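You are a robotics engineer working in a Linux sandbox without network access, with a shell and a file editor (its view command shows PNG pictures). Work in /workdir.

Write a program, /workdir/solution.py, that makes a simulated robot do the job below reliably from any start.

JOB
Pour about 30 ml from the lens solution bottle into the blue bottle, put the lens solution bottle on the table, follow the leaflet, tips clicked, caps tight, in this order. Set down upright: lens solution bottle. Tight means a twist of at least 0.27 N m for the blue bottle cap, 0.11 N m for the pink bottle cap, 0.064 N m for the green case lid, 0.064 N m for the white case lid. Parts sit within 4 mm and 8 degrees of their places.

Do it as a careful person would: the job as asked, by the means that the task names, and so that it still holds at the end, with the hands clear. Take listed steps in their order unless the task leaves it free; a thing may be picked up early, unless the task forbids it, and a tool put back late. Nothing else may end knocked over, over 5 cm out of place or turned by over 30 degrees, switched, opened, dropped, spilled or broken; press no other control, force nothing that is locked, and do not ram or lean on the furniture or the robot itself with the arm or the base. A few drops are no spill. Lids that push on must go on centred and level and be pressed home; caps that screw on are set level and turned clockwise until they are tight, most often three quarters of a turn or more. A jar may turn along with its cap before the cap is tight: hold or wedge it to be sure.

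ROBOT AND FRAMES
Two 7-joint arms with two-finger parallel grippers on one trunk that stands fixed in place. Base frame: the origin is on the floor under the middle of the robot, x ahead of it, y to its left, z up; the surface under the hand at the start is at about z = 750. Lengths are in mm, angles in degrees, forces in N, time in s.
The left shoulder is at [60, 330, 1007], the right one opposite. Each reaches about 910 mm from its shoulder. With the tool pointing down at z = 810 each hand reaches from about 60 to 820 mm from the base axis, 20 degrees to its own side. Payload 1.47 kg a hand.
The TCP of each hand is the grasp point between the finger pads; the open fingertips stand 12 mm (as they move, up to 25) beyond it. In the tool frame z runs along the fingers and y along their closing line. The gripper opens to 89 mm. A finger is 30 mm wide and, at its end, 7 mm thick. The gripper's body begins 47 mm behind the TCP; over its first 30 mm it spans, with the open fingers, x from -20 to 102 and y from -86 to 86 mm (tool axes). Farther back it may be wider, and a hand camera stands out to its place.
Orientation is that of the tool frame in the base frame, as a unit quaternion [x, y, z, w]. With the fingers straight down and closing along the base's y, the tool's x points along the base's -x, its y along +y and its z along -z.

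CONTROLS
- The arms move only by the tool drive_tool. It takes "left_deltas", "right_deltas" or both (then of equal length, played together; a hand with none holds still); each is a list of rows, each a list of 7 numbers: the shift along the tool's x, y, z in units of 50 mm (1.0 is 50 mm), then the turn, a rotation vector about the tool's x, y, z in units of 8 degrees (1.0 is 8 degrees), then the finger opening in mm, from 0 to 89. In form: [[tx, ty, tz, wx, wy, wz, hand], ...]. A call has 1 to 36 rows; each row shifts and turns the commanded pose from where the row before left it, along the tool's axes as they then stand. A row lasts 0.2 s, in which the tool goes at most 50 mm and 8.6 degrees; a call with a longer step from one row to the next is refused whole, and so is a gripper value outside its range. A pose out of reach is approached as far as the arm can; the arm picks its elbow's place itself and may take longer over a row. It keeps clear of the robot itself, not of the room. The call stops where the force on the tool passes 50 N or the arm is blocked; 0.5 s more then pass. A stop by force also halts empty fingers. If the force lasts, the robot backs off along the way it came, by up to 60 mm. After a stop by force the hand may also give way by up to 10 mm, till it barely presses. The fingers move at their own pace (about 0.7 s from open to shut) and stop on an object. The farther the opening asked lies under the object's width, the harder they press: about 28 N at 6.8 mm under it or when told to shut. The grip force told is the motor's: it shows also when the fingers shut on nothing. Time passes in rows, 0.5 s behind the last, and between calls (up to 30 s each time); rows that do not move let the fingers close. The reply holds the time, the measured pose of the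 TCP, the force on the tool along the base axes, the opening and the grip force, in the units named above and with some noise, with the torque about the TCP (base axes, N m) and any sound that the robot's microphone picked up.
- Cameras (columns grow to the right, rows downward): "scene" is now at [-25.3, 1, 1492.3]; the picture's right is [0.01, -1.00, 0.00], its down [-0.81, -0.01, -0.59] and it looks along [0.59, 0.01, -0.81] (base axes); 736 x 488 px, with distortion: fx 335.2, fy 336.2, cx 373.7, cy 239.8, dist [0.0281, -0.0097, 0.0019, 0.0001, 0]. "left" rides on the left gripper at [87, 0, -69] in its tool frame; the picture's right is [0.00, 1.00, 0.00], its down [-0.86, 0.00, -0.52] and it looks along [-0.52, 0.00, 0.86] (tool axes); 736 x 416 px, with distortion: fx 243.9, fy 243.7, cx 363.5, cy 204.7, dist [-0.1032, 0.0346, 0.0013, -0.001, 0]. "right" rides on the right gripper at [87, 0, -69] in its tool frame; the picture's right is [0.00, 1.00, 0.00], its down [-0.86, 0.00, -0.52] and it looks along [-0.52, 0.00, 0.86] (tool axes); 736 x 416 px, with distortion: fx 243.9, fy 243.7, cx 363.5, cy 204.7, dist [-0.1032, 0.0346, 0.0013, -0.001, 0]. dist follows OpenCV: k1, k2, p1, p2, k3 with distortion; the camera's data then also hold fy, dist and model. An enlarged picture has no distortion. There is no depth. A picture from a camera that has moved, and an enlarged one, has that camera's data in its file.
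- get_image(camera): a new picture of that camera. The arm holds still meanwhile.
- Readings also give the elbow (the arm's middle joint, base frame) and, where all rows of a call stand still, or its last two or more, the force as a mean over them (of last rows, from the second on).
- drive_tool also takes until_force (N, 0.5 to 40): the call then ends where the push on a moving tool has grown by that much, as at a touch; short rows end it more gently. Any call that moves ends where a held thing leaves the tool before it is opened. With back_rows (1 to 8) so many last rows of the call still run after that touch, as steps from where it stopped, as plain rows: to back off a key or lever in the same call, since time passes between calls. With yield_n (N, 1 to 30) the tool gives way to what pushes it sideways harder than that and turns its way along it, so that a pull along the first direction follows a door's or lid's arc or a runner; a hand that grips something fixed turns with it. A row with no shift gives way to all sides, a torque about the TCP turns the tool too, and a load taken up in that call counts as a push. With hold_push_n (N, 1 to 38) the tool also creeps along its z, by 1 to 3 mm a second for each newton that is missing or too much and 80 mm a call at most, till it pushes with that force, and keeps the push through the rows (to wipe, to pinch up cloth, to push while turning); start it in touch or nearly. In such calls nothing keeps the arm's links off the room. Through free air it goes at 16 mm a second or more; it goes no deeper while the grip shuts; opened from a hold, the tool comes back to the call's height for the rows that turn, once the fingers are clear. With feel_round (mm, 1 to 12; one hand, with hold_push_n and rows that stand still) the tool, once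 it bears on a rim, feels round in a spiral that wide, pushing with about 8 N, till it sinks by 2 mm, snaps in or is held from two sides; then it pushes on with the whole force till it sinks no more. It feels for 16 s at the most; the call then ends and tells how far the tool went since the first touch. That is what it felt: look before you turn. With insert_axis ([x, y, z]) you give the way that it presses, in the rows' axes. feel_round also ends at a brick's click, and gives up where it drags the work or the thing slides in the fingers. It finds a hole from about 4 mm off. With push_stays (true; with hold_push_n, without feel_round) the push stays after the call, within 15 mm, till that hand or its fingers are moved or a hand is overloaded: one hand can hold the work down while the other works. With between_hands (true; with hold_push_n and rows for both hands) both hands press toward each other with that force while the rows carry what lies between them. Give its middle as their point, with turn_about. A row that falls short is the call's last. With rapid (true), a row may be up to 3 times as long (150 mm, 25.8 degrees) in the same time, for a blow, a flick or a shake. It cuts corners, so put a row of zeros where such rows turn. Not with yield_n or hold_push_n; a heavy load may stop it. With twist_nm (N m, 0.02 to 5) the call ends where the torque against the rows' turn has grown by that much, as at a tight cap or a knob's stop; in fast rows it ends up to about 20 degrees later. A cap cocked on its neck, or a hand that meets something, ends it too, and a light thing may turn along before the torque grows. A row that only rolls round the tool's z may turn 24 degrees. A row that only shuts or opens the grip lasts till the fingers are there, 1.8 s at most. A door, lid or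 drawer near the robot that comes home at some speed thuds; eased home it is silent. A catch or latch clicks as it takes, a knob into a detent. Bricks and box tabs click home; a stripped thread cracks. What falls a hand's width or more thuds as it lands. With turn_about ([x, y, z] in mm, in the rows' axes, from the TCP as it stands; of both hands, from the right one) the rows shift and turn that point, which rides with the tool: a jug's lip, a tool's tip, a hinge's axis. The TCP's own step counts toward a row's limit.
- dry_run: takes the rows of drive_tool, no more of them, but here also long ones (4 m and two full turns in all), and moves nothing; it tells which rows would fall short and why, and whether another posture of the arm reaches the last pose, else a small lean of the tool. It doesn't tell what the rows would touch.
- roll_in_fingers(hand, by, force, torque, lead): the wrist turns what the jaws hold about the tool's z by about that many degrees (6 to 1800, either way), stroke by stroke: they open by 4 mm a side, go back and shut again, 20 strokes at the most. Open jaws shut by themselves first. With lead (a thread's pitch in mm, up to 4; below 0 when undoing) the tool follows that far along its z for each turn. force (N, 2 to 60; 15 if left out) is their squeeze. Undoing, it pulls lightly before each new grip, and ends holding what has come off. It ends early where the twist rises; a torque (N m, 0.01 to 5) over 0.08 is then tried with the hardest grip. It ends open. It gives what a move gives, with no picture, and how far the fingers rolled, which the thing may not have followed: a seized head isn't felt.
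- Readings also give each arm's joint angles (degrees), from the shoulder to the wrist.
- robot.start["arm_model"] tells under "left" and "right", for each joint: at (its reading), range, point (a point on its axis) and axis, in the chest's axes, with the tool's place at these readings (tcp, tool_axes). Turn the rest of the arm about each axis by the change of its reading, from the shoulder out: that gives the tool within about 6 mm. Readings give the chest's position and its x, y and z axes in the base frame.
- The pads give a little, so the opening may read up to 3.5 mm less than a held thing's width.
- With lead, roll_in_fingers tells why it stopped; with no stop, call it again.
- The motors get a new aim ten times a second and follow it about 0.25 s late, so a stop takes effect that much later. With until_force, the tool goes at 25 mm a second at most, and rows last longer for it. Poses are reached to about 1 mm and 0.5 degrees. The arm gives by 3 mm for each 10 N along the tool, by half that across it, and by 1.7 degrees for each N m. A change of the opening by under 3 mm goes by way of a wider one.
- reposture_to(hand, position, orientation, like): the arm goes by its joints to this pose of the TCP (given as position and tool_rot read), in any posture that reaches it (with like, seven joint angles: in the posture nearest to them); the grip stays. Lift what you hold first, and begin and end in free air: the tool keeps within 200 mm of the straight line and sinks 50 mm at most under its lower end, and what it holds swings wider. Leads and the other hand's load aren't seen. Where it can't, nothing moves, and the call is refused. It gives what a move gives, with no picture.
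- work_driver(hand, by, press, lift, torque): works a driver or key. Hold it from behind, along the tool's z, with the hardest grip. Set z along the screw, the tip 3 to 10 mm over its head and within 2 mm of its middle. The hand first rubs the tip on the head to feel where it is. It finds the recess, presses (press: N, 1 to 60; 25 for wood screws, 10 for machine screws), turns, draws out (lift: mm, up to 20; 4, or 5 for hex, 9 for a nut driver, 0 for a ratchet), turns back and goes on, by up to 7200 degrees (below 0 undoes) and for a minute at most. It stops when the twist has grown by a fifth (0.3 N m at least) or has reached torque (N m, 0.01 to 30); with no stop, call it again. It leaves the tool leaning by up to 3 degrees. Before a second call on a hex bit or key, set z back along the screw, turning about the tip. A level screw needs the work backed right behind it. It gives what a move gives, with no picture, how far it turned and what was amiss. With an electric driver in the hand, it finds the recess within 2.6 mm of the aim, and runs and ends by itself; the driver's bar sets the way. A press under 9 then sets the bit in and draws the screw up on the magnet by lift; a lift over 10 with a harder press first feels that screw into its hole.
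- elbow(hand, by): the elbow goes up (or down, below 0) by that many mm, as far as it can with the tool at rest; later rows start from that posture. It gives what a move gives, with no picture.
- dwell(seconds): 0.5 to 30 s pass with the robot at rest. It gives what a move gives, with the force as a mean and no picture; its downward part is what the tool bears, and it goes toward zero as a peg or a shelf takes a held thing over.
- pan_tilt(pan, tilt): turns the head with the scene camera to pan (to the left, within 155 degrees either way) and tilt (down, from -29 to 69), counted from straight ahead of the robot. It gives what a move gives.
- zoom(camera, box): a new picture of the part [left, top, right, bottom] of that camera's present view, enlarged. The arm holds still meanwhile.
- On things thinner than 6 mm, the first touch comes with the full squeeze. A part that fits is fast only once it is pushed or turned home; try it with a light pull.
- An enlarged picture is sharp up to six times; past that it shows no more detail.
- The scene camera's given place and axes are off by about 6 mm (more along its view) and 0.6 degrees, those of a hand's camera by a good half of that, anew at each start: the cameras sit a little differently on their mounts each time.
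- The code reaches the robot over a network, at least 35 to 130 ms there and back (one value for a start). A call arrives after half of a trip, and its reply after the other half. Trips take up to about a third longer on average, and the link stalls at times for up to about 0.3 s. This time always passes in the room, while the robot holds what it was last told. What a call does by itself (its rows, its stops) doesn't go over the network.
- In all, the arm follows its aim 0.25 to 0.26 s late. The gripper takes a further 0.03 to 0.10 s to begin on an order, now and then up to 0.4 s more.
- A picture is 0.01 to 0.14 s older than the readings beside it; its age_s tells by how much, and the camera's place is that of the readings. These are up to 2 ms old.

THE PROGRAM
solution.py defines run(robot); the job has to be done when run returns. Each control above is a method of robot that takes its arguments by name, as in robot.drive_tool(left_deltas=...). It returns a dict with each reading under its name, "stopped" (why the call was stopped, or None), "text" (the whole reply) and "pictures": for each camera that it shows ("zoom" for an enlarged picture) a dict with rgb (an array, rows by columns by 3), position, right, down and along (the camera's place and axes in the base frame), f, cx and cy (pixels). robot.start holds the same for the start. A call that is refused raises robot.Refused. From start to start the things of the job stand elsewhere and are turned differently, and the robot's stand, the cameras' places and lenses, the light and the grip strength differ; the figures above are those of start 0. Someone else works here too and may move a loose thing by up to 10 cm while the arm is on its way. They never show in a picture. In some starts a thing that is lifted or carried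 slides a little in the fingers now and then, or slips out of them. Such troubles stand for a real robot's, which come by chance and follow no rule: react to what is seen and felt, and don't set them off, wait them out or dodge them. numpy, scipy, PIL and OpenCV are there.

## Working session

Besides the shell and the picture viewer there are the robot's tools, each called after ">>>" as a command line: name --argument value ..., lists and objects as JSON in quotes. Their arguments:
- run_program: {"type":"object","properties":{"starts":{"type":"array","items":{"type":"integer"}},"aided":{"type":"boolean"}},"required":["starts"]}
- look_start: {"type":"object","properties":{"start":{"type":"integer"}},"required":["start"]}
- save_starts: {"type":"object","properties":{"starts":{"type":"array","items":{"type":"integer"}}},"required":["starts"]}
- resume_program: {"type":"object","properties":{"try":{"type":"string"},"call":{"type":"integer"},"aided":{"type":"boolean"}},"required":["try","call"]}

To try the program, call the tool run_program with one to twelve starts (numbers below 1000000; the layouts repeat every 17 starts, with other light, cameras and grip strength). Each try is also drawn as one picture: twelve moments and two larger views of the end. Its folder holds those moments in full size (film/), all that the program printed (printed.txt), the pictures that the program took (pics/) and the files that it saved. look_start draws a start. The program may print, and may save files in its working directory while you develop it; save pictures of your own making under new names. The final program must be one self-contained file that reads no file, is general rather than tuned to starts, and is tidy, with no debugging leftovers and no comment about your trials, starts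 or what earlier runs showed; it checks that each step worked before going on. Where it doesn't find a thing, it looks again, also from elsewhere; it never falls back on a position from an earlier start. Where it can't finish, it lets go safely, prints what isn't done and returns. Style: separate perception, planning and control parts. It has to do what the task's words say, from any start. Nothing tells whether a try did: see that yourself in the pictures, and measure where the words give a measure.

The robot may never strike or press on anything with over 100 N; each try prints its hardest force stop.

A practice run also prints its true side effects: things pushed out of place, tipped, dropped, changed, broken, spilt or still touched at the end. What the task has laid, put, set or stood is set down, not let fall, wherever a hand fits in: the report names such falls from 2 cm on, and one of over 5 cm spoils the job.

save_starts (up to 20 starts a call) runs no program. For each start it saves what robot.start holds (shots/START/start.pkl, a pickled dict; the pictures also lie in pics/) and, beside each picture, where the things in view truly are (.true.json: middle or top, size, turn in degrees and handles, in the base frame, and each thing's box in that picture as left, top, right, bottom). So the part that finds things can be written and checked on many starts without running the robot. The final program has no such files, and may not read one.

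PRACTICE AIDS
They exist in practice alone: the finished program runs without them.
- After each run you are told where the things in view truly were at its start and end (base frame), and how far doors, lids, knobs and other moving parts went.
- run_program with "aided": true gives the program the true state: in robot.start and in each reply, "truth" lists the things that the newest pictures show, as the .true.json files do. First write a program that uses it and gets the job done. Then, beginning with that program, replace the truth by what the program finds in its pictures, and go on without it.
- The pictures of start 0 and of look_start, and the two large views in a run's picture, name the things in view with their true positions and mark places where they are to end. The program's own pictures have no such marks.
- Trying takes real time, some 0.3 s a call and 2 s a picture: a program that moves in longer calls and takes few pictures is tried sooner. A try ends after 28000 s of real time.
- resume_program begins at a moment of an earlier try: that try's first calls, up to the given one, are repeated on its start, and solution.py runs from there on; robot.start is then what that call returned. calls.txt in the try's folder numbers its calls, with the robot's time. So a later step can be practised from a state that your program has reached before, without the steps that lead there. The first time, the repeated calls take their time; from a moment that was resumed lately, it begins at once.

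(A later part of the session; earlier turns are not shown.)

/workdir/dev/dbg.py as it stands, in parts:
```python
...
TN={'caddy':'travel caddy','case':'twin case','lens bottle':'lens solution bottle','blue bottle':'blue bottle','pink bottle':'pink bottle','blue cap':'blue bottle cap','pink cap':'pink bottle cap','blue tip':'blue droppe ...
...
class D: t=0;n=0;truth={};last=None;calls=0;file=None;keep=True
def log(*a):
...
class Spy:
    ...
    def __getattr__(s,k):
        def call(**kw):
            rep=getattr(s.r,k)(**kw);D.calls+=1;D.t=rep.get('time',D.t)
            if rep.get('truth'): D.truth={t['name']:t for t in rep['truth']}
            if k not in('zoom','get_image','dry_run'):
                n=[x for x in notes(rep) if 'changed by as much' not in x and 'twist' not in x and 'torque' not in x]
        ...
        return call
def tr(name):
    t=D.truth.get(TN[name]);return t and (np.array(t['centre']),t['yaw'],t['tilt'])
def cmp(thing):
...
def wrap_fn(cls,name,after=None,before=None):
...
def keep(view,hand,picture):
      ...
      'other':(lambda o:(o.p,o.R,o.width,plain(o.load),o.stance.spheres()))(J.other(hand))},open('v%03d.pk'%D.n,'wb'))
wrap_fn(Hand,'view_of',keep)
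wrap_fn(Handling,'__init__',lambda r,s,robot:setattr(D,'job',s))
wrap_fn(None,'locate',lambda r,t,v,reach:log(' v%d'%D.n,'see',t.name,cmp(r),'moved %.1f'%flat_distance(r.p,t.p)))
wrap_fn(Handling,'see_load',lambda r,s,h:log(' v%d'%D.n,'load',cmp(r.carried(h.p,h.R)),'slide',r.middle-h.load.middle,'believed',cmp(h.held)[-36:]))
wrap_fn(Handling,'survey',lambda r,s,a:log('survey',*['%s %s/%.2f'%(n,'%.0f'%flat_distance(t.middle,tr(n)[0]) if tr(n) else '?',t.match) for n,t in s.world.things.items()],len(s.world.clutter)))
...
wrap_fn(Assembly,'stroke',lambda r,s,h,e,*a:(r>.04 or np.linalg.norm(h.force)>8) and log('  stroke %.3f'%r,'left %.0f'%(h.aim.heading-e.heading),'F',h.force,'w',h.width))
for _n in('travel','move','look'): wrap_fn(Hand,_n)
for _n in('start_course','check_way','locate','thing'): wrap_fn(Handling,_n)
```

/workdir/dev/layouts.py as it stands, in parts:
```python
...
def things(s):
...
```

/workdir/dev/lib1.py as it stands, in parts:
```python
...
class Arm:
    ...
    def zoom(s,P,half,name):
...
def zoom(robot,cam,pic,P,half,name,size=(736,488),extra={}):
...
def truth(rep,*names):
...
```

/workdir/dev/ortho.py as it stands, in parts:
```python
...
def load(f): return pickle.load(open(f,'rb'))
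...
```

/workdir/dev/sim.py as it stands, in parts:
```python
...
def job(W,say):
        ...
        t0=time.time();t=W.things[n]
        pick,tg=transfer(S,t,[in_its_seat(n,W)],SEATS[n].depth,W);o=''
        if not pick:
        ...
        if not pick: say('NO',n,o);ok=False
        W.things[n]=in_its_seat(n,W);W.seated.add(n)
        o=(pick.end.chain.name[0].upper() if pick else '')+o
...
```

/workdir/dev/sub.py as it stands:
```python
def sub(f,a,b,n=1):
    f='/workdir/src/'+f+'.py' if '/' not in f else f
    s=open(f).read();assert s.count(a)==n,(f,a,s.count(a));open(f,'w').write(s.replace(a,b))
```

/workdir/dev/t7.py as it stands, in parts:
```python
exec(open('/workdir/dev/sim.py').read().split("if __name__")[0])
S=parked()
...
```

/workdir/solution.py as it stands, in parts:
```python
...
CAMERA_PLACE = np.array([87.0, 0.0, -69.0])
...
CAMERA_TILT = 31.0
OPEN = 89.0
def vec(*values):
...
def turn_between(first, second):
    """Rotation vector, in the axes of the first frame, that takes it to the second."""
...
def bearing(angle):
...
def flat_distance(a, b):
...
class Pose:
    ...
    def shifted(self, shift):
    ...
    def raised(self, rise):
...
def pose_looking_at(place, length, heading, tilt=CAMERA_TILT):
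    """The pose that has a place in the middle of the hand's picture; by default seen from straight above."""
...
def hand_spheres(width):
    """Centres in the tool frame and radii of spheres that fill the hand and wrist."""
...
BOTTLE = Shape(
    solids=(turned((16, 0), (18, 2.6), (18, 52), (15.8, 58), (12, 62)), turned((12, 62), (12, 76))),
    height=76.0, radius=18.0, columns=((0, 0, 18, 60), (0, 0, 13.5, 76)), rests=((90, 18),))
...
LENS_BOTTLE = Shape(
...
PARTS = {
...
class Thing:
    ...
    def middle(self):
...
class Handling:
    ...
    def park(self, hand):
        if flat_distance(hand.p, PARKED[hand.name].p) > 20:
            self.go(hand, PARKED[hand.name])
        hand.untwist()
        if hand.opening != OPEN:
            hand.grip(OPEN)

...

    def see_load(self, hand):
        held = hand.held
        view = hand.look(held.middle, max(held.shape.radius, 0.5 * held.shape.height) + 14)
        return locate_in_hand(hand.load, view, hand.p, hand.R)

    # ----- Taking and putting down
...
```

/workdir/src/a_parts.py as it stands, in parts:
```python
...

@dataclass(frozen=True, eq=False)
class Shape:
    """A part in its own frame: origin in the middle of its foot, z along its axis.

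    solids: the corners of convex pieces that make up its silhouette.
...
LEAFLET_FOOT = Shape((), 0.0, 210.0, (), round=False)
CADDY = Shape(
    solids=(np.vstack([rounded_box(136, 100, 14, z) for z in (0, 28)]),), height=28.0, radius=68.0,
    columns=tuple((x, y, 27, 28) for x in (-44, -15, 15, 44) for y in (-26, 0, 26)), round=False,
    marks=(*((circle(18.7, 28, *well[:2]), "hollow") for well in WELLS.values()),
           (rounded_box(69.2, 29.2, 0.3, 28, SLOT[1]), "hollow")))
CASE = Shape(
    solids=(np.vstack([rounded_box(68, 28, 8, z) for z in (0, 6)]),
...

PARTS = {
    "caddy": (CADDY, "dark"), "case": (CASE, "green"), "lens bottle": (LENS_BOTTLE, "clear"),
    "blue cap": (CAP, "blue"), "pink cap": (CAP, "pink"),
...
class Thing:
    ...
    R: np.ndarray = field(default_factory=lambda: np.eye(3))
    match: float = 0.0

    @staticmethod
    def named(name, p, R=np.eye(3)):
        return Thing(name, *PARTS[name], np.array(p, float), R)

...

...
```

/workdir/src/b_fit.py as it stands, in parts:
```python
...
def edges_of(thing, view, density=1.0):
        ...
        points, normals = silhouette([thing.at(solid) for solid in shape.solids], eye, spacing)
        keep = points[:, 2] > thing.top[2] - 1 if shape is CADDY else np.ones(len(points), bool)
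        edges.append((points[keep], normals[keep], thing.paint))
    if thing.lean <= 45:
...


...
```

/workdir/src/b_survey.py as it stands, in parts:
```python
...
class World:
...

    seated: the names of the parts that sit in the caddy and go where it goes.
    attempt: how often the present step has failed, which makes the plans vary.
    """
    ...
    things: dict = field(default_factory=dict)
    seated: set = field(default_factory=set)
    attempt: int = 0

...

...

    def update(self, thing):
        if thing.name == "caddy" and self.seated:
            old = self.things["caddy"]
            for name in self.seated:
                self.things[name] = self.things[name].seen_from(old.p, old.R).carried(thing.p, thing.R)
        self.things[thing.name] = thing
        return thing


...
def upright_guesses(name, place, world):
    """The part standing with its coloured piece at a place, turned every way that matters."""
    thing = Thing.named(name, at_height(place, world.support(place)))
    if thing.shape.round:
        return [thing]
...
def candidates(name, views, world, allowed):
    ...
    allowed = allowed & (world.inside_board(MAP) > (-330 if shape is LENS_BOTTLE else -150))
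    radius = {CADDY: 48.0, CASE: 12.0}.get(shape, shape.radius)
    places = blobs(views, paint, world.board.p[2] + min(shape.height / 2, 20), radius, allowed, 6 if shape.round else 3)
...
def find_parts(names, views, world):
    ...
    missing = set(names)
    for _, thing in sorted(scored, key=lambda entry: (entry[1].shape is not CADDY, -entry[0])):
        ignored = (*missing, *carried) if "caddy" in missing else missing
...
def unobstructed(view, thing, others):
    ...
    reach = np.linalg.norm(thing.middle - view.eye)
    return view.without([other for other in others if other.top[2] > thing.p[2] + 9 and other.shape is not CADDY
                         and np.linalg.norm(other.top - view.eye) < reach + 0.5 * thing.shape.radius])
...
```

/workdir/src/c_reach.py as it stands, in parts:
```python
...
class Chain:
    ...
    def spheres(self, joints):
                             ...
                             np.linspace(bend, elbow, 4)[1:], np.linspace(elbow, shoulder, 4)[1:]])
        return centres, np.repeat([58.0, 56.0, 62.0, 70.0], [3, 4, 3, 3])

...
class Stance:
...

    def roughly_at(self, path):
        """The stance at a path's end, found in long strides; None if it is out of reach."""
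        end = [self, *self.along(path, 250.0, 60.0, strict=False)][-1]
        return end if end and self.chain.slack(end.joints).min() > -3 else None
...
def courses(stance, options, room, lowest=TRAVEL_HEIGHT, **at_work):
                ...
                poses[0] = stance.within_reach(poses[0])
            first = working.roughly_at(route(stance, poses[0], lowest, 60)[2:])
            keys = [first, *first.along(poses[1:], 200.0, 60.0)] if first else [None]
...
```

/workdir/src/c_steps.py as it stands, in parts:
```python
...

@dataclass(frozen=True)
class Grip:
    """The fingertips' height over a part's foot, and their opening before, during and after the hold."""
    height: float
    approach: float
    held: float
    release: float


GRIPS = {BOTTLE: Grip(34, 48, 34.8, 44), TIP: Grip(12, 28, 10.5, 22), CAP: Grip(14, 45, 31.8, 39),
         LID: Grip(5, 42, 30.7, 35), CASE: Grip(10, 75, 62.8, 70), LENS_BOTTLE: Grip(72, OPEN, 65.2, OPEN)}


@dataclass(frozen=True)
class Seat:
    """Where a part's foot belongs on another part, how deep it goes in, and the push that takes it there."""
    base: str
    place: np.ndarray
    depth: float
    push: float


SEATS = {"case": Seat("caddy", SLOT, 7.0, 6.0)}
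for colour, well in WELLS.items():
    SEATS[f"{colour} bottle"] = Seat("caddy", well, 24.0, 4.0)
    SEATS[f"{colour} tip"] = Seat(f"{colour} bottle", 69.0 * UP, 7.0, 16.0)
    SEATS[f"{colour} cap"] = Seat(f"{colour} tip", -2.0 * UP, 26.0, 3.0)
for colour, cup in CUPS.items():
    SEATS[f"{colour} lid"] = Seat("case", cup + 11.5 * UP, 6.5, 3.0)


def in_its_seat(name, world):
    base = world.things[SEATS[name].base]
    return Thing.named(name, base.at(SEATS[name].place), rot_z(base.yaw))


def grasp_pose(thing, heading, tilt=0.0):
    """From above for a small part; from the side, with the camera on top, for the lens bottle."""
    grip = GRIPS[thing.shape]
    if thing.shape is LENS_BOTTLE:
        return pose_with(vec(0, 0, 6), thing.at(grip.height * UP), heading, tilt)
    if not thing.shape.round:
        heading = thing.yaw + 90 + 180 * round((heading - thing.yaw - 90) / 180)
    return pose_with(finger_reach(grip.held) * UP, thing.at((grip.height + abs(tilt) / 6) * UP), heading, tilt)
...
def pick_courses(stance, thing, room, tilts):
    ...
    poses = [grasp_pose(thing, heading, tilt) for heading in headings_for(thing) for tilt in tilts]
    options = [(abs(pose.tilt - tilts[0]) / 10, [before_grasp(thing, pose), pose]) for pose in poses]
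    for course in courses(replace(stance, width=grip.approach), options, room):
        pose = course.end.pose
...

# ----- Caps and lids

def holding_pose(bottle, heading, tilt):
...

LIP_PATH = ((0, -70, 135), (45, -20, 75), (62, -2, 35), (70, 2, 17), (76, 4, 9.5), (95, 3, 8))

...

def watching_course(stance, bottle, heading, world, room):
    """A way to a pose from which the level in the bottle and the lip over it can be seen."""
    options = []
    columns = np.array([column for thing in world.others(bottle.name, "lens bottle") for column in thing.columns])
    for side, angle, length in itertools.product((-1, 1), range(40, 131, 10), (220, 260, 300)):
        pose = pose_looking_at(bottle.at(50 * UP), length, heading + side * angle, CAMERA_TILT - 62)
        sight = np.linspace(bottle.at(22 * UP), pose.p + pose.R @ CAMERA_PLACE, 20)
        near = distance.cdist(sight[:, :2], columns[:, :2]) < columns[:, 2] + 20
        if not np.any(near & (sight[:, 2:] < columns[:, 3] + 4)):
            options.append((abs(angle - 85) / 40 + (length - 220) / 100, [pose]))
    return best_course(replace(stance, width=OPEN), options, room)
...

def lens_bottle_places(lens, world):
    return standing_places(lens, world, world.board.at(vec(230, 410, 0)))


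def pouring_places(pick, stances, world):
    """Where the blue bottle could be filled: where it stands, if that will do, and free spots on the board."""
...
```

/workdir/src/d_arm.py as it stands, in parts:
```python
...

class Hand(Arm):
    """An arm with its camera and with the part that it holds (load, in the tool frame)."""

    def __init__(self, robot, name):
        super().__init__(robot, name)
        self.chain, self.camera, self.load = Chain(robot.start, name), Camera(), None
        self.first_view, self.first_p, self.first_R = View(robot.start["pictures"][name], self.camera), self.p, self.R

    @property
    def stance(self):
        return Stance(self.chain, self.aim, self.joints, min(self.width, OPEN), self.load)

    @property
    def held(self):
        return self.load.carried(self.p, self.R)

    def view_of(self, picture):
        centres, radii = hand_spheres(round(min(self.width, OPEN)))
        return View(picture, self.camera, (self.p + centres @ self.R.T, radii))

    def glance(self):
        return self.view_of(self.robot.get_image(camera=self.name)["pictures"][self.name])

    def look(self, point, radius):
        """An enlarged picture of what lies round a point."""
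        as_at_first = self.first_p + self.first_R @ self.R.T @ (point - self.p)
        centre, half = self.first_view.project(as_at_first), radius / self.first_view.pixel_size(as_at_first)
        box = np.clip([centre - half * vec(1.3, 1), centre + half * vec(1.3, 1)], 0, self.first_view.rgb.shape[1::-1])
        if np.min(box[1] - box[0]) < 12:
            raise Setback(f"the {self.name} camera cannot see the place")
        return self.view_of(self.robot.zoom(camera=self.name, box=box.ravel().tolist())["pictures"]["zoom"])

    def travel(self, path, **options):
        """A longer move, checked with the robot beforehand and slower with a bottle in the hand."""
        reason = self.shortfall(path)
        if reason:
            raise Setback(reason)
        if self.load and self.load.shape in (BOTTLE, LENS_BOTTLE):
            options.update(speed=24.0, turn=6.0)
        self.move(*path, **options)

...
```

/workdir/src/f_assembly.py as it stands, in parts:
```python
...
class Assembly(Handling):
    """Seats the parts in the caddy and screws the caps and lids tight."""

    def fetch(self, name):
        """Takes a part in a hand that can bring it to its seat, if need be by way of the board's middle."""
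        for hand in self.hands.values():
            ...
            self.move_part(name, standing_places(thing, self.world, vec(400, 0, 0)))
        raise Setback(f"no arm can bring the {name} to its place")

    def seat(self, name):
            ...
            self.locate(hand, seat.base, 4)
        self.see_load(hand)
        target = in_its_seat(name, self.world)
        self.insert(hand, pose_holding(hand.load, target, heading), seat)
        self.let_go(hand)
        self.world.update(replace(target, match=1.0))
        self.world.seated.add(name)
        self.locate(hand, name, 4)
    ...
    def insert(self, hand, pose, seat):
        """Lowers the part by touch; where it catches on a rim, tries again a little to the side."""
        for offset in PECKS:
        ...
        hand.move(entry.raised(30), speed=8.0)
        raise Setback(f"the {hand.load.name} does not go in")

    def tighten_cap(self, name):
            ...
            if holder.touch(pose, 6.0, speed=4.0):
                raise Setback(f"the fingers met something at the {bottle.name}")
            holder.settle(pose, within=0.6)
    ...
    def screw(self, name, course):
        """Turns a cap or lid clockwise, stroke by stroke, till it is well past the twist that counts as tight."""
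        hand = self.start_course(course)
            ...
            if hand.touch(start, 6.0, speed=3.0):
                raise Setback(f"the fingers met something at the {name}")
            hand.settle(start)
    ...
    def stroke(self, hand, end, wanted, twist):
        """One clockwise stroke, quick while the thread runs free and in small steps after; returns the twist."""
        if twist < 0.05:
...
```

```bash
cd /workdir && cp -r src /tmp/src_old && cat > /tmp/e1.py <<'E'
exec(open('/workdir/dev/sub.py').read())
# ---------------- parts
sub('a_parts','''CADDY = Shape(
    solids=(np.vstack([rounded_box(136, 100, 14, z) for z in (0, 28)]),), height=28.0, radius=68.0,
    columns=tuple((x, y, 27, 28) for x in (-44, -15, 15, 44) for y in (-26, 0, 26)), round=False,
    marks=(*((circle(18.7, 28, *well[:2]), "hollow") for well in WELLS.values()),
           (rounded_box(69.2, 29.2, 0.3, 28, SLOT[1]), "hollow")))
''','''CADDY = Shape(
    solids=(np.vstack([rounded_box(136, 100, 14, z) for z in (0, 28)]),), height=28.0, radius=68.0,
    columns=tuple((x, y, 27, 28) for x in (-44, -15, 15, 44) for y in (-26, 0, 26)), round=False)
''')
sub('a_parts','''@dataclass(frozen=True, eq=False)
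class Thing:
    """A part at a pose; match tells how much of its outline a picture bore out."""
''','''@dataclass(frozen=True)
class Seat:
    """Where a part's foot belongs on another part, how deep it goes in, and the push that takes it there."""
    base: str
    place: np.ndarray
    depth: float
    push: float


SEATS = {"case": Seat("caddy", SLOT, 7.0, 6.0)}
for colour, well in WELLS.items():
    SEATS[f"{colour} bottle"] = Seat("caddy", well, 24.0, 4.0)
    SEATS[f"{colour} tip"] = Seat(f"{colour} bottle", 69.0 * UP, 7.0, 16.0)
    SEATS[f"{colour} cap"] = Seat(f"{colour} tip", -2.0 * UP, 26.0, 3.0)
for colour, cup in CUPS.items():
    SEATS[f"{colour} lid"] = Seat("case", cup + 11.5 * UP, 6.5, 3.0)


def caddy_with(seated):
    """The caddy's shape with the marks that it shows: hollows, or the tops of the parts that fill them."""
    marks = [(circle(18, 60, *well[:2]), colour) if f"{colour} bottle" in seated else (circle(18.7, 28, *well[:2]), "hollow")
             for colour, well in WELLS.items()]
    if "case" in seated:
        marks += [(circle(14, 41, cup[0], SLOT[1]), colour) for colour, cup in CUPS.items()]
    else:
        marks += [(rounded_box(69.2, 29.2, 0.3, 28, SLOT[1]), "hollow")]
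    return replace(CADDY, marks=tuple(marks))


@dataclass(frozen=True, eq=False)
class Thing:
    """A part at a pose.

    match: how much of its outline a picture bore out.
    sunk: the height up to which its seat hides it.
    """
''')
sub('a_parts','''    match: float = 0.0

    @staticmethod''','''    match: float = 0.0
    sunk: float = 0.0

    @staticmethod''')
sub('a_parts','"caddy": (CADDY, "dark"), "case"','"caddy": (caddy_with(()), "dark"), "case"')
s=open('src/a_parts.py').read()
i=s.index('PARTS = {');j=s.index('}\n',i)+2
blk=s[i:j];s=s[:i]+s[j:].lstrip('\n');s=s.replace('157)))\n\n@dataclass','157)))\n\n\n@dataclass')
s=s.replace('''    return replace(CADDY, marks=tuple(marks))

''','''    return replace(CADDY, marks=tuple(marks))


'''+blk+'\n')
open('src/a_parts.py','w').write(s)
# ---------------- fit
sub('b_fit','''        keep = points[:, 2] > thing.top[2] - 1 if shape is CADDY else np.ones(len(points), bool)
''','''        keep = (points - thing.p) @ thing.R[:, 2] > (shape.height if thing.name == "caddy" else thing.sunk) - 1
''')
# ---------------- survey
sub('b_survey','''    seated: the names of the parts that sit in the caddy and go where it goes.
''','''    seated: the names of the parts that sit in the caddy and go where it goes, in the order of their seating.
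''')
sub('b_survey','seated: set = field(default_factory=set)','seated: list = field(default_factory=list)')
sub('b_survey','''    def update(self, thing):
        if thing.name == "caddy" and self.seated:
            old = self.things["caddy"]
            for name in self.seated:
                self.things[name] = self.things[name].seen_from(old.p, old.R).carried(thing.p, thing.R)
        self.things[thing.name] = thing
        return thing
''','''    def model(self, name):
        """A part as it looks now, at the origin."""
        thing = Thing.named(name, np.zeros(3))
        return replace(thing, shape=caddy_with(self.seated)) if name == "caddy" else thing

    def in_its_seat(self, name):
        seat, thing = SEATS[name], self.model(name)
        base = self.things[seat.base]
        return replace(thing, p=base.at(seat.place), R=rot_z(base.yaw), match=1.0,
                       sunk=0.0 if thing.shape in (CAP, LID) else seat.depth)

    def update(self, thing):
        """Notes where a part is; the caddy takes its contents along."""
        self.things[thing.name] = thing
        for name in self.seated if thing.name == "caddy" else ():
            seated = self.in_its_seat(name)
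            self.things[name] = replace(seated, p=at_height(seated.p, self.things[name].p[2]))
        return thing

    def note_seated(self, name, seated=True):
        if seated:
            self.things[name] = self.in_its_seat(name)
            self.seated.append(name)
        else:
            self.seated.remove(name)
            del self.things[name]
        self.things["caddy"] = replace(self.things["caddy"], shape=caddy_with(self.seated))
''')
sub('b_survey','''    thing = Thing.named(name, at_height(place, world.support(place)))
    if thing.shape.round:''','''    thing = replace(world.model(name), p=at_height(place, world.support(place)))
    if thing.shape.round:''')
sub('b_survey','''    radius = {CADDY: 48.0, CASE: 12.0}.get(shape, shape.radius)''','''    radius = {"caddy": 48.0, "case": 12.0}.get(name, shape.radius)''')
sub('b_survey','(entry[1].shape is not CADDY, -entry[0])','(entry[1].name != "caddy", -entry[0])')
sub('b_survey','other.shape is not CADDY','other.name != "caddy"')
# ---------------- reach
sub('c_reach','np.repeat([58.0, 56.0, 62.0, 70.0], [3, 4, 3, 3])','np.repeat([58.0, 56.0, 70.0, 90.0, 110.0], [3, 4, 3, 2, 1])')
sub('c_reach','''    def roughly_at(self, path):
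        """The stance at a path's end, found in long strides; None if it is out of reach."""
        end = [self, *self.along(path, 250.0, 60.0, strict=False)][-1]''','''    def roughly_at(self, path, stride):
        """The stance at a path's end, found in long strides; None if it is out of reach."""
        end = [self, *self.along(path, stride, stride / 4, strict=False)][-1]''')
sub('c_reach','working.roughly_at(route(stance, poses[0], lowest, 60)[2:])','working.roughly_at(route(stance, poses[0], lowest, 60)[2:], 240.0 if len(options) > 8 else 40.0)')
# ---------------- steps
s=open('src/c_steps.py').read()
i=s.index('@dataclass(frozen=True)\nclass Seat');j=s.index('def grasp_pose')
open('src/c_steps.py','w').write(s[:i]+s[j:])
sub('c_steps','''    options = [(abs(pose.tilt - tilts[0]) / 10, [before_grasp(thing, pose), pose]) for pose in poses]
''','''    across = max(0.0, -SIDE[stance.chain.name] * thing.p[1]) / 300
    options = [(across + abs(pose.tilt - tilts[0]) / 10, [before_grasp(thing, pose), pose]) for pose in poses]
''')
sub('c_steps','LIP_PATH = ((0, -70, 135), (45, -20, 75), (62, -2, 35), (70, 2, 17), (76, 4, 9.5), (95, 3, 8))',
 'LIP_PATH = ((0, -70, 170), (45, -20, 80), (62, -4, 35), (70, -1, 17), (76, -1, 7.5), (79, -1, 6), (81, -2.5, 6))')
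E
python3 /tmp/e1.py && sed -n 55,125p src/a_parts.py; ls runs/028_start5; cat runs/028_start5/printed.txt | tail
```

```text
CASE = Shape(
    solids=(np.vstack([rounded_box(68, 28, 8, z) for z in (0, 6)]),
            *(turned((12.5, 6), (12.5, 18), x=cup[0]) for cup in CUPS.values())),
    height=18.0, radius=34.0, round=False,
    columns=((-19, 0, 12.5, 18), (19, 0, 12.5, 18), (-20, 0, 16.5, 6), (0, 0, 15, 6), (20, 0, 16.5, 6)),
    marks=((circle(12.5, 18, -19), "green"), (circle(9.65, 18, -19), "green cup"),
           (circle(12.5, 18, 19), "white"), (circle(9.65, 18, 19), "white cup")))
BOTTLE = Shape(
    solids=(turned((16, 0), (18, 2.6), (18, 52), (15.8, 58), (12, 62)), turned((12, 62), (12, 76))),
    height=76.0, radius=18.0, columns=((0, 0, 18, 60), (0, 0, 13.5, 76)), rests=((90, 18),))
TIP = Shape(
    solids=(turned((7.5, 0), (9.9, 2.7), (9.9, 7.4)), turned((12, 7.4), (12, 9.3)),
            turned((5.9, 9.3), (5.9, 17), (3.8, 21), (2, 23.6), (0.8, 24))),
    height=24.0, radius=12.0, columns=((0, 0, 12, 10), (0, 0, 6, 24)), rests=((124, 8.5), (70, 12.5)))
CAP = Shape((turned((16.6, 0), (16.6, 32.3), (15.3, 34)),), 34.0, 16.0, ((0, 0, 16.6, 34),), rests=((90, 16.5), (180, 17)))
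LID = Shape((turned((15.5, 0), (15.5, 12), (14.6, 13)),), 13.0, 15.5, ((0, 0, 15.5, 13),),
            marks=((circle(15.4, 12.4), None),), rests=((90, 15.5), (180, 6.5)))
LENS_BOTTLE = Shape(
    solids=(turned((31, 0), (33.5, 3), (33.5, 113), (30, 122), (22, 129), (11, 132)), turned((11, 132), (11, 157))),
    height=157.0, radius=33.5, columns=((0, 0, 34, 128), (0, 0, 14, 157)))


@dataclass(frozen=True)
class Seat:
    """Where a part's foot belongs on another part, how deep it goes in, and the push that takes it there."""
    base: str
    place: np.ndarray
    depth: float
    push: float


SEATS = {"case": Seat("caddy", SLOT, 7.0, 6.0)}
for colour, well in WELLS.items():
    SEATS[f"{colour} bottle"] = Seat("caddy", well, 24.0, 4.0)
    SEATS[f"{colour} tip"] = Seat(f"{colour} bottle", 69.0 * UP, 7.0, 16.0)
    SEATS[f"{colour} cap"] = Seat(f"{colour} tip", -2.0 * UP, 26.0, 3.0)
for colour, cup in CUPS.items():
    SEATS[f"{colour} lid"] = Seat("case", cup + 11.5 * UP, 6.5, 3.0)


def caddy_with(seated):
    """The caddy's shape with the marks that it shows: hollows, or the tops of the parts that fill them."""
    marks = [(circle(18, 60, *well[:2]), colour) if f"{colour} bottle" in seated else (circle(18.7, 28, *well[:2]), "hollow")
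             for colour, well in WELLS.items()]
    if "case" in seated:
        marks += [(circle(14, 41, cup[0], SLOT[1]), colour) for colour, cup in CUPS.items()]
    else:
        marks += [(rounded_box(69.2, 29.2, 0.3, 28, SLOT[1]), "hollow")]
    return replace(CADDY, marks=tuple(marks))


PARTS = {
    "caddy": (caddy_with(()), "dark"), "case": (CASE, "green"), "lens bottle": (LENS_BOTTLE, "clear"),
    "blue cap": (CAP, "blue"), "pink cap": (CAP, "pink"),
    "blue tip": (TIP, "blue"), "pink tip": (TIP, "pink"),
    "green lid": (LID, "green"), "white lid": (LID, "white"),
    "blue bottle": (BOTTLE, "blue"), "pink bottle": (BOTTLE, "pink"),
}


@dataclass(frozen=True, eq=False)
class Thing:
    """A part at a pose.

    match: how much of its outline a picture bore out.
    sunk: the height up to which its seat hides it.
    """
    name: str
    shape: Shape
    paint: str
    p: np.ndarray
calls.txt
film
film.png
log.txt
pics
printed.txt
solution.py
v001.pk
v002.pk
v003.pk
v004.pk
v005.pk
v006.pk
v007.pk
v008.pk
v009.pk
v010.pk
v011.pk
v012.pk
v013.pk
v014.pk
v015.pk
v016.pk
v017.pk
v018.pk
v019.pk
v020.pk
v021.pk
v022.pk
v023.pk
v024.pk
v025.pk
v026.pk
v027.pk
v028.pk
v029.pk
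v030.pk
v031.pk
v032.pk
v033.pk
v034.pk
v035.pk
v036.pk
v037.pk
v038.pk
v039.pk
v040.pk
v041.pk
v042.pk
v043.pk
v044.pk
v045.pk
v046.pk
v047.pk
v048.pk
v049.pk
v050.pk
v051.pk
v052.pk
v053.pk
v054.pk
v055.pk
v056.pk
v057.pk
v058.pk
v059.pk
v060.pk
v061.pk
v062.pk
v063.pk
v064.pk
v065.pk
v066.pk
v067.pk
v068.pk
v069.pk
v070.pk
v071.pk
v072.pk
v073.pk
v074.pk
v075.pk
v076.pk
v077.pk
v078.pk
v079.pk
gave up green lid
```

```bash
cd /workdir && cat > /tmp/e2.py <<'E'
exec(open('/workdir/dev/sub.py').read())
s=open('src/d_arm.py').read()
i=s.index('class Hand(Arm):')
s=s[:i]+'''class Hand(Arm):
    """An arm with its camera and with the part that it holds (load, in the tool frame)."""

    def __init__(self, robot, name):
        super().__init__(robot, name)
        self.chain, self.camera = Chain(robot.start, name), Camera()
        self.first_view, self.first_p, self.first_R = View(robot.start["pictures"][name], self.camera), self.p, self.R
        self.load, self.load_width, self.load_look = None, 0.0, None
        self.at_rest = True

    @property
    def stance(self):
        return Stance(self.chain, self.aim, self.joints, min(self.width, OPEN), self.load)

    @property
    def held(self):
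        return self.load.carried(self.p, self.R)

    def drive(self, rows, **options):
        done, self.at_rest = super().drive(rows, **options), False
        if self.load and (self.width < self.load_width - 5 or "left the tool" in self.reply["text"]):
            name, self.load = self.load.name, None
            raise Setback(f"the {name} slipped out of the fingers")
        return done

    def rest(self):
        if not self.at_rest:
            self.read(self.robot.dwell(seconds=0.5))
            self.at_rest = True

    def view_of(self, picture):
        """The camera is placed by the tool's readings, so that what it sees suits the arm."""
        turn = self.R @ self.first_R.T
        place = dict(zip(("right", "down", "along"), self.first_view.given_axes @ turn.T),
                     position=self.p + turn @ (self.first_view.given_eye - self.first_p))
        centres, radii = hand_spheres(round(min(self.width, OPEN)))
        return View({**picture, **place}, self.camera, (self.p + centres @ self.R.T, radii))

    def glance(self):
        self.rest()
        return self.view_of(self.robot.get_image(camera=self.name)["pictures"][self.name])

    def look(self, point, radius):
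        """An enlarged picture of what lies round a point."""
        self.rest()
        as_at_first = self.first_p + self.first_R @ self.R.T @ (point - self.p)
        centre, half = self.first_view.project(as_at_first), radius / self.first_view.pixel_size(as_at_first)
        box = np.clip([centre - half * vec(1.3, 1), centre + half * vec(1.3, 1)], 0, self.first_view.rgb.shape[1::-1])
        if np.min(box[1] - box[0]) < 12:
            raise Setback(f"the {self.name} camera cannot see the place")
        return self.view_of(self.robot.zoom(camera=self.name, box=box.ravel().tolist())["pictures"]["zoom"])

    def travel(self, path, **options):
        """A longer move, checked with the robot beforehand and slower with a bottle in the hand."""
        reason = self.shortfall(path)
        if reason:
            raise Setback(reason)
        if self.load and self.load.shape in (BOTTLE, LENS_BOTTLE):
            options.update(speed=24.0, turn=6.0)
        self.move(*path, **options)

    def untwist(self):
        """Takes the arm from free air to its parking pose in its usual posture."""
        if np.abs(self.joints - PARKED_JOINTS).max() > 10:
            pose = PARKED[self.name]
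            self.read(self.robot.reposture_to(hand=self.name, position=pose.p.tolist(), like=PARKED_JOINTS.tolist(),
                                              orientation=Rotation.from_matrix(pose.R).as_quat().tolist()))
            self.aim, self.at_rest = pose, False
            self.told_p, self.told_R, self.doubt = pose.p, pose.R, 2.0
            if self.reply["stopped"]:
                self.forget_aim()
                raise Setback(f"the {self.name} arm was held up: {self.complaint()}")
'''
open('src/d_arm.py','w').write(s)

sub('e_handling','''        if flat_distance(hand.p, PARKED[hand.name].p) > 20:
            self.go(hand, PARKED[hand.name])
        hand.untwist()
''','''        """Takes an empty hand out of the way; where no straight path will do, it rises and goes by its joints."""
        if flat_distance(hand.p, PARKED[hand.name].p) > 20:
            course = best_course(hand.stance, [(0, [PARKED[hand.name]])], self.room(hand))
            if course and not hand.shortfall(course.path):
                hand.move(*course.path)
            else:
                hand.follow([hand.stance.within_reach(hand.aim.at_height(max(hand.p[2], 1100.0)))], speed=20.0)
        hand.untwist()
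''')
sub('e_handling','''    def see_load(self, hand):
        held = hand.held
        view = hand.look(held.middle, max(held.shape.radius, 0.5 * held.shape.height) + 14)
        return locate_in_hand(hand.load, view, hand.p, hand.R)
''','''    def inspect(self, name):
        """Sends a hand to take a close look at a part."""
        hand = self.start_course(viewing_course(self.stances(), self.thing(name), self.world))
        found = self.locate(hand, name, 6)
        self.park(hand)
        return found

    def see_load(self, hand):
        held = hand.held
        if held.shape is LENS_BOTTLE:
            hand.glance()
            return hand.load
        view = hand.look(held.middle, max(held.shape.radius, 0.5 * held.shape.height) + 14)
        return locate_in_hand(hand.load, view, hand.p, hand.R)

    def check_load(self, hand):
        self.see_load(hand)
''')
sub('e_handling','''        if thing.shape is LENS_BOTTLE:
            hand.glance()
        hand.move(pose.raised(30), speed=8.0)
''','''        hand.load_width, hand.load_look = hand.width, self.see_load(hand)
        hand.move(pose.raised(30), speed=8.0)
''')
sub('e_handling','''        self.see_load(hand)
        pose = pose_holding(hand.load, target, hand.aim.heading)
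        hand.move(pose.raised(12), speed=10.0)
        if not hand.touch(pose.raised(-12), 3.0):
            raise Setback(f"the {target.name} did not meet the table")
''','''        self.check_load(hand)
        over, pose = hand.aim, pose_holding(hand.load, target, hand.aim.heading)
        if not hand.touch(pose.raised(-12), 3.0, speed=2.0) or hand.p[2] > pose.p[2] + 11:
            hand.move(over, speed=8.0)
            raise Setback(f"the {target.name} did not meet the table")
''')
sub('c_steps','''def watching_course(stance, bottle, heading, world, room):
    """A way to a pose from which the level in the bottle and the lip over it can be seen."""
    options = []
    columns = np.array([column for thing in world.others(bottle.name, "lens bottle") for column in thing.columns])
    for side, angle, length in itertools.product((-1, 1), range(40, 131, 10), (220, 260, 300)):
        pose = pose_looking_at(bottle.at(50 * UP), length, heading + side * angle, CAMERA_TILT - 62)
        sight = np.linspace(bottle.at(22 * UP), pose.p + pose.R @ CAMERA_PLACE, 20)
        near = distance.cdist(sight[:, :2], columns[:, :2]) < columns[:, 2] + 20
        if not np.any(near & (sight[:, 2:] < columns[:, 3] + 4)):
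            options''','''def in_sight(pose, point, width, obstacles):
    """Whether the hand's camera has a clear view, so wide, of a point."""
    columns = np.array([column for thing in obstacles for column in thing.columns])
    sight = np.linspace(point, pose.p + pose.R @ CAMERA_PLACE, 30)
    near = distance.cdist(sight[:, :2], columns[:, :2]) < columns[:, 2] + width / 2
    return not np.any(near & (sight[:, 2:] < columns[:, 3] + 4))


def watching_course(stance, bottle, heading, world, room):
    """A way to a pose from which the level in the bottle and the lip over it can be seen."""
    options = []
    for side, angle, length in itertools.product((-1, 1), range(40, 131, 10), (220, 260, 300)):
        pose = pose_looking_at(bottle.at(50 * UP), length, heading + side * angle, CAMERA_TILT - 62)
        if in_sight(pose, bottle.at(22 * UP), 40, world.others(bottle.name, "lens bottle")):
            options''')
s=open('src/c_steps.py').read()
s+='''

def viewing_course(stances, thing, world):
    """A way for one of the hands to a clear view of a part."""
    taller = [other for other in world.others(thing.name) if other.top[2] > thing.top[2] + 9]
    poses = [pose_looking_at(thing.middle, 150 + thing.shape.height, heading, 0.0) for heading in range(0, 360, 30)]
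    options = [(0 if not taller or in_sight(pose, thing.middle, 2 * thing.shape.radius, taller) else 2, [pose])
               for pose in poses]
    found = [best_course(stance, options, Room(world, other_arm(stances, name))) for name, stance in stances.items()]
    return min(filter(None, found), key=lambda course: course.cost, default=None)
'''
open('src/c_steps.py','w').write(s)
sub('c_steps','''def lens_bottle_places(lens, world):
    return standing_places(lens, world, world.board.at(vec(230, 410, 0)))


''','')
sub('c_steps','''# ----- Caps and lids
''','''def resting_places(thing, world):
    """Where to put down a held part: the lens bottle on the bare table, anything else on the board close by."""
    if thing.shape is LENS_BOTTLE:
        return standing_places(thing, world, world.board.at(vec(230, 410, 0)))
    return standing_places(thing, world, thing.p, thing.shape.radius + 30) + standing_places(thing, world, thing.p)


# ----- Caps and lids
''')
E
python3 /tmp/e2.py
cat > src/f_pouring.py <<'E'


# =============================================================================
# Control: pouring
# =============================================================================

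DOSE, ENOUGH = 30.0, 27.5
NEWTONS_PER_ML, ML_PER_DEGREE = 0.00981, 12.0


class Pouring(Handling):
    """Fills the blue bottle with one hand while the other hand's camera watches the level."""

    filled = 0.0

    def fill(self):
        if self.filled >= ENOUGH:
            return
        hand = self.take_lens_bottle()
        watcher = self.other(hand)
        pour, watch = pouring_courses(hand.stance, watcher.stance, self.thing("blue bottle"), self.world)
        self.start_course(pour)
        self.go(watcher, watch.poses[0])
        try:
            for lean in (45, 62, 70):
                self.locate(watcher, "blue bottle", 10)
                self.check_load(hand)
                self.lean_to(hand, lean)
            watcher.look(self.thing("blue bottle").top, 60)
            self.dose(hand, watcher)
        finally:
            if hand.load:
                self.lean_to(hand, 0)
        self.park(watcher)

    def take_lens_bottle(self):
        """Takes the lens bottle, after moving the blue bottle if the arms have no room to pour where it stands."""
        for _ in range(3):
            lens, bottle = self.thing("lens bottle"), self.thing("blue bottle")
            pick, _ = transfer(self.stances(), lens, resting_places(lens, self.world), 0.0, self.world, SIDE_GRIP)
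            places = pouring_places(pick, self.stances(), self.world) if pick else iter(())
            first = next(places, None)
            if first is bottle:
                return self.take(pick, lens.name)
            if first:
                self.move_part(bottle.name, [first, *itertools.islice(places, 2)])
        raise Setback("there is no way to pour")

    def lean_to(self, hand, lean, speed=15.0, turn=3.0, ease=True):
        """Leans the lens bottle, keeping its lip on the way to the blue bottle's mouth."""
        now = pose_holding(hand.load, hand.load, 0.0).tilt - hand.aim.tilt
        between = [knot for knot in (22, 45, 62, 70, 76) if min(now, lean) + 2 < knot < max(now, lean) - 2]
        path = [pouring_pose(hand.load, self.thing("blue bottle").top, hand.aim.heading, knot)
                for knot in (*sorted(between, reverse=bool(lean < now)), lean)]
        if abs(lean - now) > 10:
            self.check_way(hand, path)
        hand.move(*path, speed=speed, turn=turn, ease=ease)

    def weigh(self, hand):
        return -np.mean([self.robot.dwell(seconds=10)[hand.name + "_mean force"][2] for _ in range(6)])

    def dose(self, hand, watcher):
        """Pours by the level that is seen. The weight lost checks it, and a limit to the lean backs it up."""
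        bottle, weight, before = self.thing("blue bottle"), self.weigh(hand), self.filled
        onset = 79.5 - (weight - 3.0) / NEWTONS_PER_ML / ML_PER_DEGREE
        lean, limit = onset - 4.0, onset + 2.5 + (DOSE - before) / ML_PER_DEGREE
        self.check_load(hand)
        self.lean_to(hand, lean, speed=3.0, turn=1.0)

        def wall():
            return far_wall(watcher.look(bottle.at(45 * UP), 48), bottle)

        empty = wall()
        for _ in range(5):
            levels = [self.filled, self.filled]
            while np.mean(levels[-2:]) < ENOUGH and lean < limit:
                lean += 0.25 if max(levels[-2:]) < 20 else 0.1
                self.lean_to(hand, lean, ease=False)
                levels.append(volume_risen_to(empty, wall()))
                self.filled = max(self.filled, min(levels[-2:]))
            self.lean_to(hand, lean - 8, turn=4.0, ease=False)
            weighed = before + (weight - self.weigh(hand)) / NEWTONS_PER_ML
            seen = max(before, np.median([volume_risen_to(empty, wall()) for _ in range(3)]))
            self.filled = seen if abs(seen - weighed) < 10 else weighed
            if self.filled >= ENOUGH:
                return
            lean, limit = lean - 0.5, lean + (DOSE - self.filled) / ML_PER_DEGREE
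            self.lean_to(hand, lean, speed=3.0, turn=1.0)
        raise Setback("the blue bottle does not fill")

    def stand_lens_bottle(self):
        """Puts the lens bottle on the table, or makes sure that it stands there."""
        hand = next((hand for hand in self.hands.values() if hand.load), None)
        if hand:
            self.put_down(hand, resting_places(hand.held, self.world))
            self.park(hand)
        elif self.world.inside_board(self.inspect("lens bottle").p) > -LENS_BOTTLE.radius:
            self.move_part("lens bottle", resting_places(self.thing("lens bottle"), self.world), SIDE_GRIP)
E
rm src/g_pouring.py src/f_assembly.py
cat > src/g_assembly.py <<'E'


# =============================================================================
# Control: the steps of the leaflet
# =============================================================================

PECKS = [np.zeros(3)] + [reach * bearing(angle) for reach in (0.9, 1.8) for angle in (0, 180, 90, 270)]
TIGHT = {"blue cap": 0.27, "pink cap": 0.11, "green lid": 0.064, "white lid": 0.064}
THREAD_PITCH = 3.0
THREAD_LENGTH = {CAP: 4.0, LID: 3.0}


class Assembly(Handling):
    """Seats the parts in the caddy and screws the caps and lids tight."""

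    def fetch(self, name):
        """Takes a part in a hand that can bring it to its seat, if need be by way of the board's middle."""
        for _ in range(2):
            thing, seat = self.thing(name), self.world.in_its_seat(name)
            course, _ = transfer(self.stances(), thing, [seat], SEATS[name].depth, self.world)
            if course:
                return self.take(course, name)
            self.move_part(name, standing_places(thing, self.world, vec(400, 0, 0)))
        raise Setback(f"no arm can bring the {name} to its place")

    def seat(self, name):
        if name in self.world.seated:
            self.confirm_seated(name)
            return
        seat, hand = SEATS[name], self.fetch(name)
        self.start_course(put_course(hand.stance, self.world.in_its_seat(name), seat.depth, self.room(hand)))
        heading = hand.aim.heading
        hand.move(hand.aim.shifted(-12 * bearing(heading)), speed=10.0)
        self.locate(hand, seat.base, 12 if seat.base == "caddy" else 6)
        self.check_load(hand)
        self.insert(hand, pose_holding(hand.load, self.world.in_its_seat(name), heading), seat)
        self.let_go(hand)
        self.world.note_seated(name)
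        self.check_seated(self.locate(hand, name, 4))
        self.park(hand)

    def check_seated(self, thing):
        if flat_distance(thing.p, self.world.in_its_seat(thing.name).p) > 4.0:
            raise Setback(f"the {thing.name} sits off its place")

    def confirm_seated(self, name):
        """A second look at a part that seemed to be amiss; if it really is, it counts as loose again."""
        try:
            self.inspect(name)
        except Setback:
            if self.world.things[name].match == 0.0:
                self.world.note_seated(name, False)
            raise

    def insert(self, hand, pose, seat):
        """Lowers the part by touch; where it catches on a rim, tries again a little to the side."""
        for offset in PECKS:
            entry = pose.shifted(offset).raised(seat.depth + 2.5)
            if not hand.touch(entry.raised(2), 4.0, speed=4.0):
                hand.settle(entry)
                if not hand.touch(pose.shifted(offset).raised(-4 - 0.3 * seat.push), seat.push, speed=1.5):
                    break
                if hand.p[2] < pose.p[2] + 2.0:
                    return
            hand.move(hand.aim.at_height(max(entry.p[2], hand.p[2]) + 3), speed=5.0)
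        hand.move(hand.aim.at_height(entry.p[2] + 30), speed=8.0)
        raise Setback(f"the {hand.load.name} does not go in")

    def tighten_cap(self, name):
        cap, bottle = self.thing(name), self.thing(name.replace("cap", "bottle"))
        hold, turn = capping_courses(self.stances(), cap, bottle, self.world)
        holder = self.start_course(hold)
        shift = (self.locate(holder, name, 8).p - bottle.p) * (1, 1, 0)
        before, pose = (pose.shifted(shift) for pose in hold.poses)
        holder.move(before, speed=10.0)
        try:
            if holder.touch(pose, 6.0, speed=4.0):
                raise Setback(f"the fingers met something at the {bottle.name}")
            holder.settle(pose, within=0.6)
            self.close_on(holder, bottle)
            self.screw(name, turn)
        finally:
            holder.grip(hold.width)
            holder.move(before, speed=10.0)
        self.park_empty_hands()

    def tighten_lid(self, name):
        self.screw(name, lid_course(self.stances(), self.thing(name), self.world))
        self.park_empty_hands()

    def screw(self, name, course):
        """Turns a cap or lid clockwise, stroke by stroke, till it is well past the twist that counts as tight."""
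        hand = self.start_course(course)
        thing, before = self.locate(hand, name, 6), hand.aim
        start, span = turning_pose(thing, course.poses[1].heading), course.poses[1].heading - course.poses[-1].heading
        wanted, enough = 1.3 * TIGHT[name] + 0.07, 1.15 * TIGHT[name] + 0.03
        twists, turned = [0.0], 0.0
        try:
            hand.move(start.at_height(before.p[2] - 20), speed=10.0)
            if hand.touch(start, 6.0, speed=3.0):
                raise Setback(f"the fingers met something at the {name}")
            hand.settle(start)
            while twists[-1] < wanted and sum(twist > enough for twist in twists) < 3:
                if turned > 900:
                    raise Setback(f"the {name} does not get tight")
                hand.move(start, ease=False)
                self.close_on(hand, thing)
                twists.append(self.stroke(hand, start.turned(-span).raised(-1.5), wanted, twists[-1]))
                turned += start.heading - hand.aim.heading
                hand.grip(course.width)
        finally:
            lowest = self.world.in_its_seat(name).p[2] - THREAD_LENGTH[thing.shape]
            self.world.update(replace(thing, p=at_height(thing.p, max(thing.p[2] - THREAD_PITCH * turned / 360, lowest))))
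            hand.grip(course.width)
            hand.move(hand.aim.at_height(before.p[2]), speed=10.0)
        self.locate(hand, name, 4)

    def stroke(self, hand, end, wanted, twist):
        """One clockwise stroke, quick while the thread runs free and in small steps after; returns the twist."""
        if twist < 0.05:
            hand.follow([end], ease=False, twist_nm=0.08)
            twist = self.twist(hand)
        else:
            twist = 0.0
        while twist < wanted and hand.aim.heading > end.heading + 1:
            hand.move(replace(end, heading=max(hand.aim.heading - 2.5, end.heading)), ease=False)
            twist = self.twist(hand)
        return twist

    def twist(self, hand):
        readings = [hand.moment[2]]
        while np.mean(readings) > 0.04 and len(readings) < 3:
            hand.hold_still(1)
            readings.append(hand.moment[2])
        return np.mean(readings)
E
cat > src/h_job.py <<'E'


# =============================================================================
# Control: the whole job
# =============================================================================

class Job(Pouring, Assembly):
    """Runs the steps in their order; after a setback it looks over the table again and repeats the step."""

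    ATTEMPTS = 8

    def steps(self):
        def each(words, action, *names):
            return [(words.format(name), functools.partial(action, name)) for name in names]

        return [
            ("find the parts", self.get_ready),
            ("pour 30 ml into the blue bottle", self.fill),
            ("stand the lens bottle on the table", self.stand_lens_bottle),
            *each("seat the {}", self.seat, "blue bottle", "pink bottle", "blue tip", "pink tip", "blue cap", "pink cap"),
            *each("tighten the {}", self.tighten_cap, "blue cap", "pink cap"),
            *each("seat the {}", self.seat, "case", "green lid"),
            *each("tighten the {}", self.tighten_lid, "green lid"),
            *each("seat the {}", self.seat, "white lid"),
            *each("tighten the {}", self.tighten_lid, "white lid"),
            ("check the finished set", self.check_result),
        ]

    def carry_out(self):
        steps = self.steps()
        try:
            while steps and self.achieve(*steps[0]):
                del steps[0]
        finally:
            self.achieve("clear the hands", self.clear_hands)
        print("Not done: " + "; ".join(words for words, _ in steps) if steps else "The job is done.")

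    def achieve(self, words, action):
        for attempt in range(self.ATTEMPTS):
            try:
                if self.world:
                    self.world.attempt = attempt
                if attempt:
                    self.park_empty_hands()
                    self.survey(attempt)
                    self.clear_hands()
                action()
                return True
            except (Setback, self.robot.Refused) as setback:
                print(f"Could not {words} at attempt {attempt + 1}: {setback}")
        return False

    def clear_hands(self):
        self.park_empty_hands()
        for hand in self.hands.values():
            if hand.load:
                self.put_down(hand, resting_places(hand.held, self.world))
                self.park(hand)

    def get_ready(self):
        """Finds the parts, and how the cameras sit; a part that stays unseen is looked for again when its turn comes."""
        if not self.world:
            for hand in self.hands.values():
                hand.untwist()
            self.survey(0)
        for name in PARTS if self.world.attempt < 2 else ():
            self.thing(name)
        for hand in self.hands.values():
            if not hand.camera.shift.any():
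                self.calibrate_camera(hand)

    def check_result(self):
        for name in ("lens bottle", *TIGHT):
            self.inspect(name)


def run(robot):
    Job(robot).carry_out()
E
python3 - <<'E'
exec(open('/workdir/dev/sub.py').read())
f='/workdir/dev/dbg.py'
sub(f,'''            if rep.get('truth'): D.truth={t['name']:t for t in rep['truth']}
''','''            if rep.get('truth'): D.truth={t['name']:t for t in rep['truth']};watch(k,rep)
''')
sub(f,'''def tr(name):''','''def watch(k,rep):
    J=getattr(D,'job',None)
    if not J or k not in('zoom','get_image'): return
    held=[h.load.name for h in J.hands.values() if h.load]
    for n,t in D.truth.items():
        c=np.array(t['centre']);o=D.old.get(n);D.old[n]=(c,t['tilt'])
        if n in [TN[x] for x in held]: D.old[n]=None
        elif o and (np.linalg.norm(c-o[0])>2.5 or abs(t['tilt']-o[1])>5) and not(n[-3:] in('cap','lid') and np.linalg.norm(c-o[0])<5): log('   MOVED',n,o[0],'->',c,'tilt',t['tilt'])
D.old={}
def tr(name):''')
sub(f,"wrap_fn(Handling,'__init__'","""def keep2(view,hand,picture): keep(view,hand,{**picture,'position':view.given_eye,**dict(zip(('right','down','along'),view.given_axes))})
wrap_fn(Hand,'view_of',keep2)
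wrap_fn(Handling,'__init__'""")
sub(f,"wrap_fn(Hand,'view_of',keep)\n","")
sub(f,"""wrap_fn(Handling,'see_load',lambda r,s,h:log(' v%d'%D.n,'load',cmp(r.carried(h.p,h.R)),'slide',r.middle-h.load.middle,'believed',cmp(h.held)[-36:]))""",
"""def loadlog(r,s,h):
    t=tr(h.load.name);log(' v%d'%D.n,'load',h.load.name,'m%.2f'%r.match,'fit',r.middle-h.load.middle,'%.0f'%turn_between(h.load.R,r.R)[:2].__abs__().max(),'true',t and h.R.T@(t[0]-h.held.middle),t and 'lean %.0f/%d'%(h.held.lean,t[2]),'w',h.width)
wrap_fn(Handling,'see_load',loadlog)""")
sub(f,"for _n in('travel'","""wrap_fn(None,'volume_risen_to',lambda r,*a:log(' v%d lean'%D.n,[ '%.2f'%h.held.lean for h in D.job.hands.values() if h.load],'%.1f'%r))
wrap_fn(Pouring,'weigh',lambda r,*a:log('  weight %.3f'%r))
wrap_fn(Pouring,'dose',lambda r,s,*a:log('FILLED %.1f'%s.filled))
wrap_fn(Job,'achieve',None,lambda s,w,a:log('STEP',w))
_print=print
def print(*a,**k):
    if 'file' in k: return _print(*a,**k)
    log('PRINT',*a)
    if not a[0].startswith('Could'): _print(a[0][:60],'t=%d c=%d'%(D.t,D.calls))
def run(robot): Job(Spy(robot)).carry_out()
for _n in('travel'""")
sub('/workdir/dev/sim.py',"in_its_seat(n,W)],SEATS","W.in_its_seat(n)],SEATS",2)
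sub('/workdir/dev/sim.py',"W.things[n]=in_its_seat(n,W);W.seated.add(n)","W.note_seated(n)")
E
cat > dev/build.sh <<'E'
#!/bin/bash
# final: dev/build.sh ; with logging: dev/build.sh dbg
cd /workdir; if [ "$1" = dbg ]; then cat src/*.py dev/dbg.py > solution.py; else cat src/*.py > solution.py; fi; python3 -m pyflakes solution.py 2>/dev/null | head; python3 -c "import ast;ast.parse(open('solution.py').read())"
E
chmod +x dev/build.sh; dev/build.sh dbg; python3 -c "import solution"; grep -n "in_its_seat\|lens_bottle_places" src/*.py | grep -v "world\.\|self\." ; bash dev/sims.sh 0 16
```

```text
src/b_survey.py:60:    def in_its_seat(self, name):
0 C528,-57/166 cal l 0 cal r 0 NO LENS PICK 2s
1 C382,-191/47 cal l 0 cal r 0 NO LENS PICK 1s
2 C383,-11/97 cal l 0 cal r 0 NO LENS PICK 1s
3 C549,-150/91 cal l 0 cal r 0 NO LENS PICK 1s
4 C543,-29/-93 cal l 0 cal r 0 NO LENS PICK 1s
5 C459,-80/85 cal l 0 cal r 0 NO LENS PICK 1s
6 C317,-65/-118 cal l 0 cal r 0 NO LENS PICK 2s
7 C368,-164/23 cal l 0 cal r 0 NO LENS PICK 1s
8 C337,-72/14 cal l 0 cal r 0 NO LENS PICK 1s
9 C366,-95/-92 cal l 0 cal r 0 NO LENS PICK 2s
10 C419,-11/-90 cal l 0 cal r 0 NO LENS PICK 2s
11 C444,57/161 cal l 0 cal r 0 NO LENS PICK 1s
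12 C426,-85/-130 cal l 0 cal r 0 NO LENS PICK 1s
13 C360,-129/-177 cal l 0 cal r 0 NO LENS PICK 1s
14 C353,-125/-91 cal l 0 cal r 0 NO LENS PICK 1s
15 C380,-67/-16 cal l 0 cal r 0 NO LENS PICK 1s
16 C283,-45/-88 cal l 0 cal r 0 NO LENS PICK 1s
```

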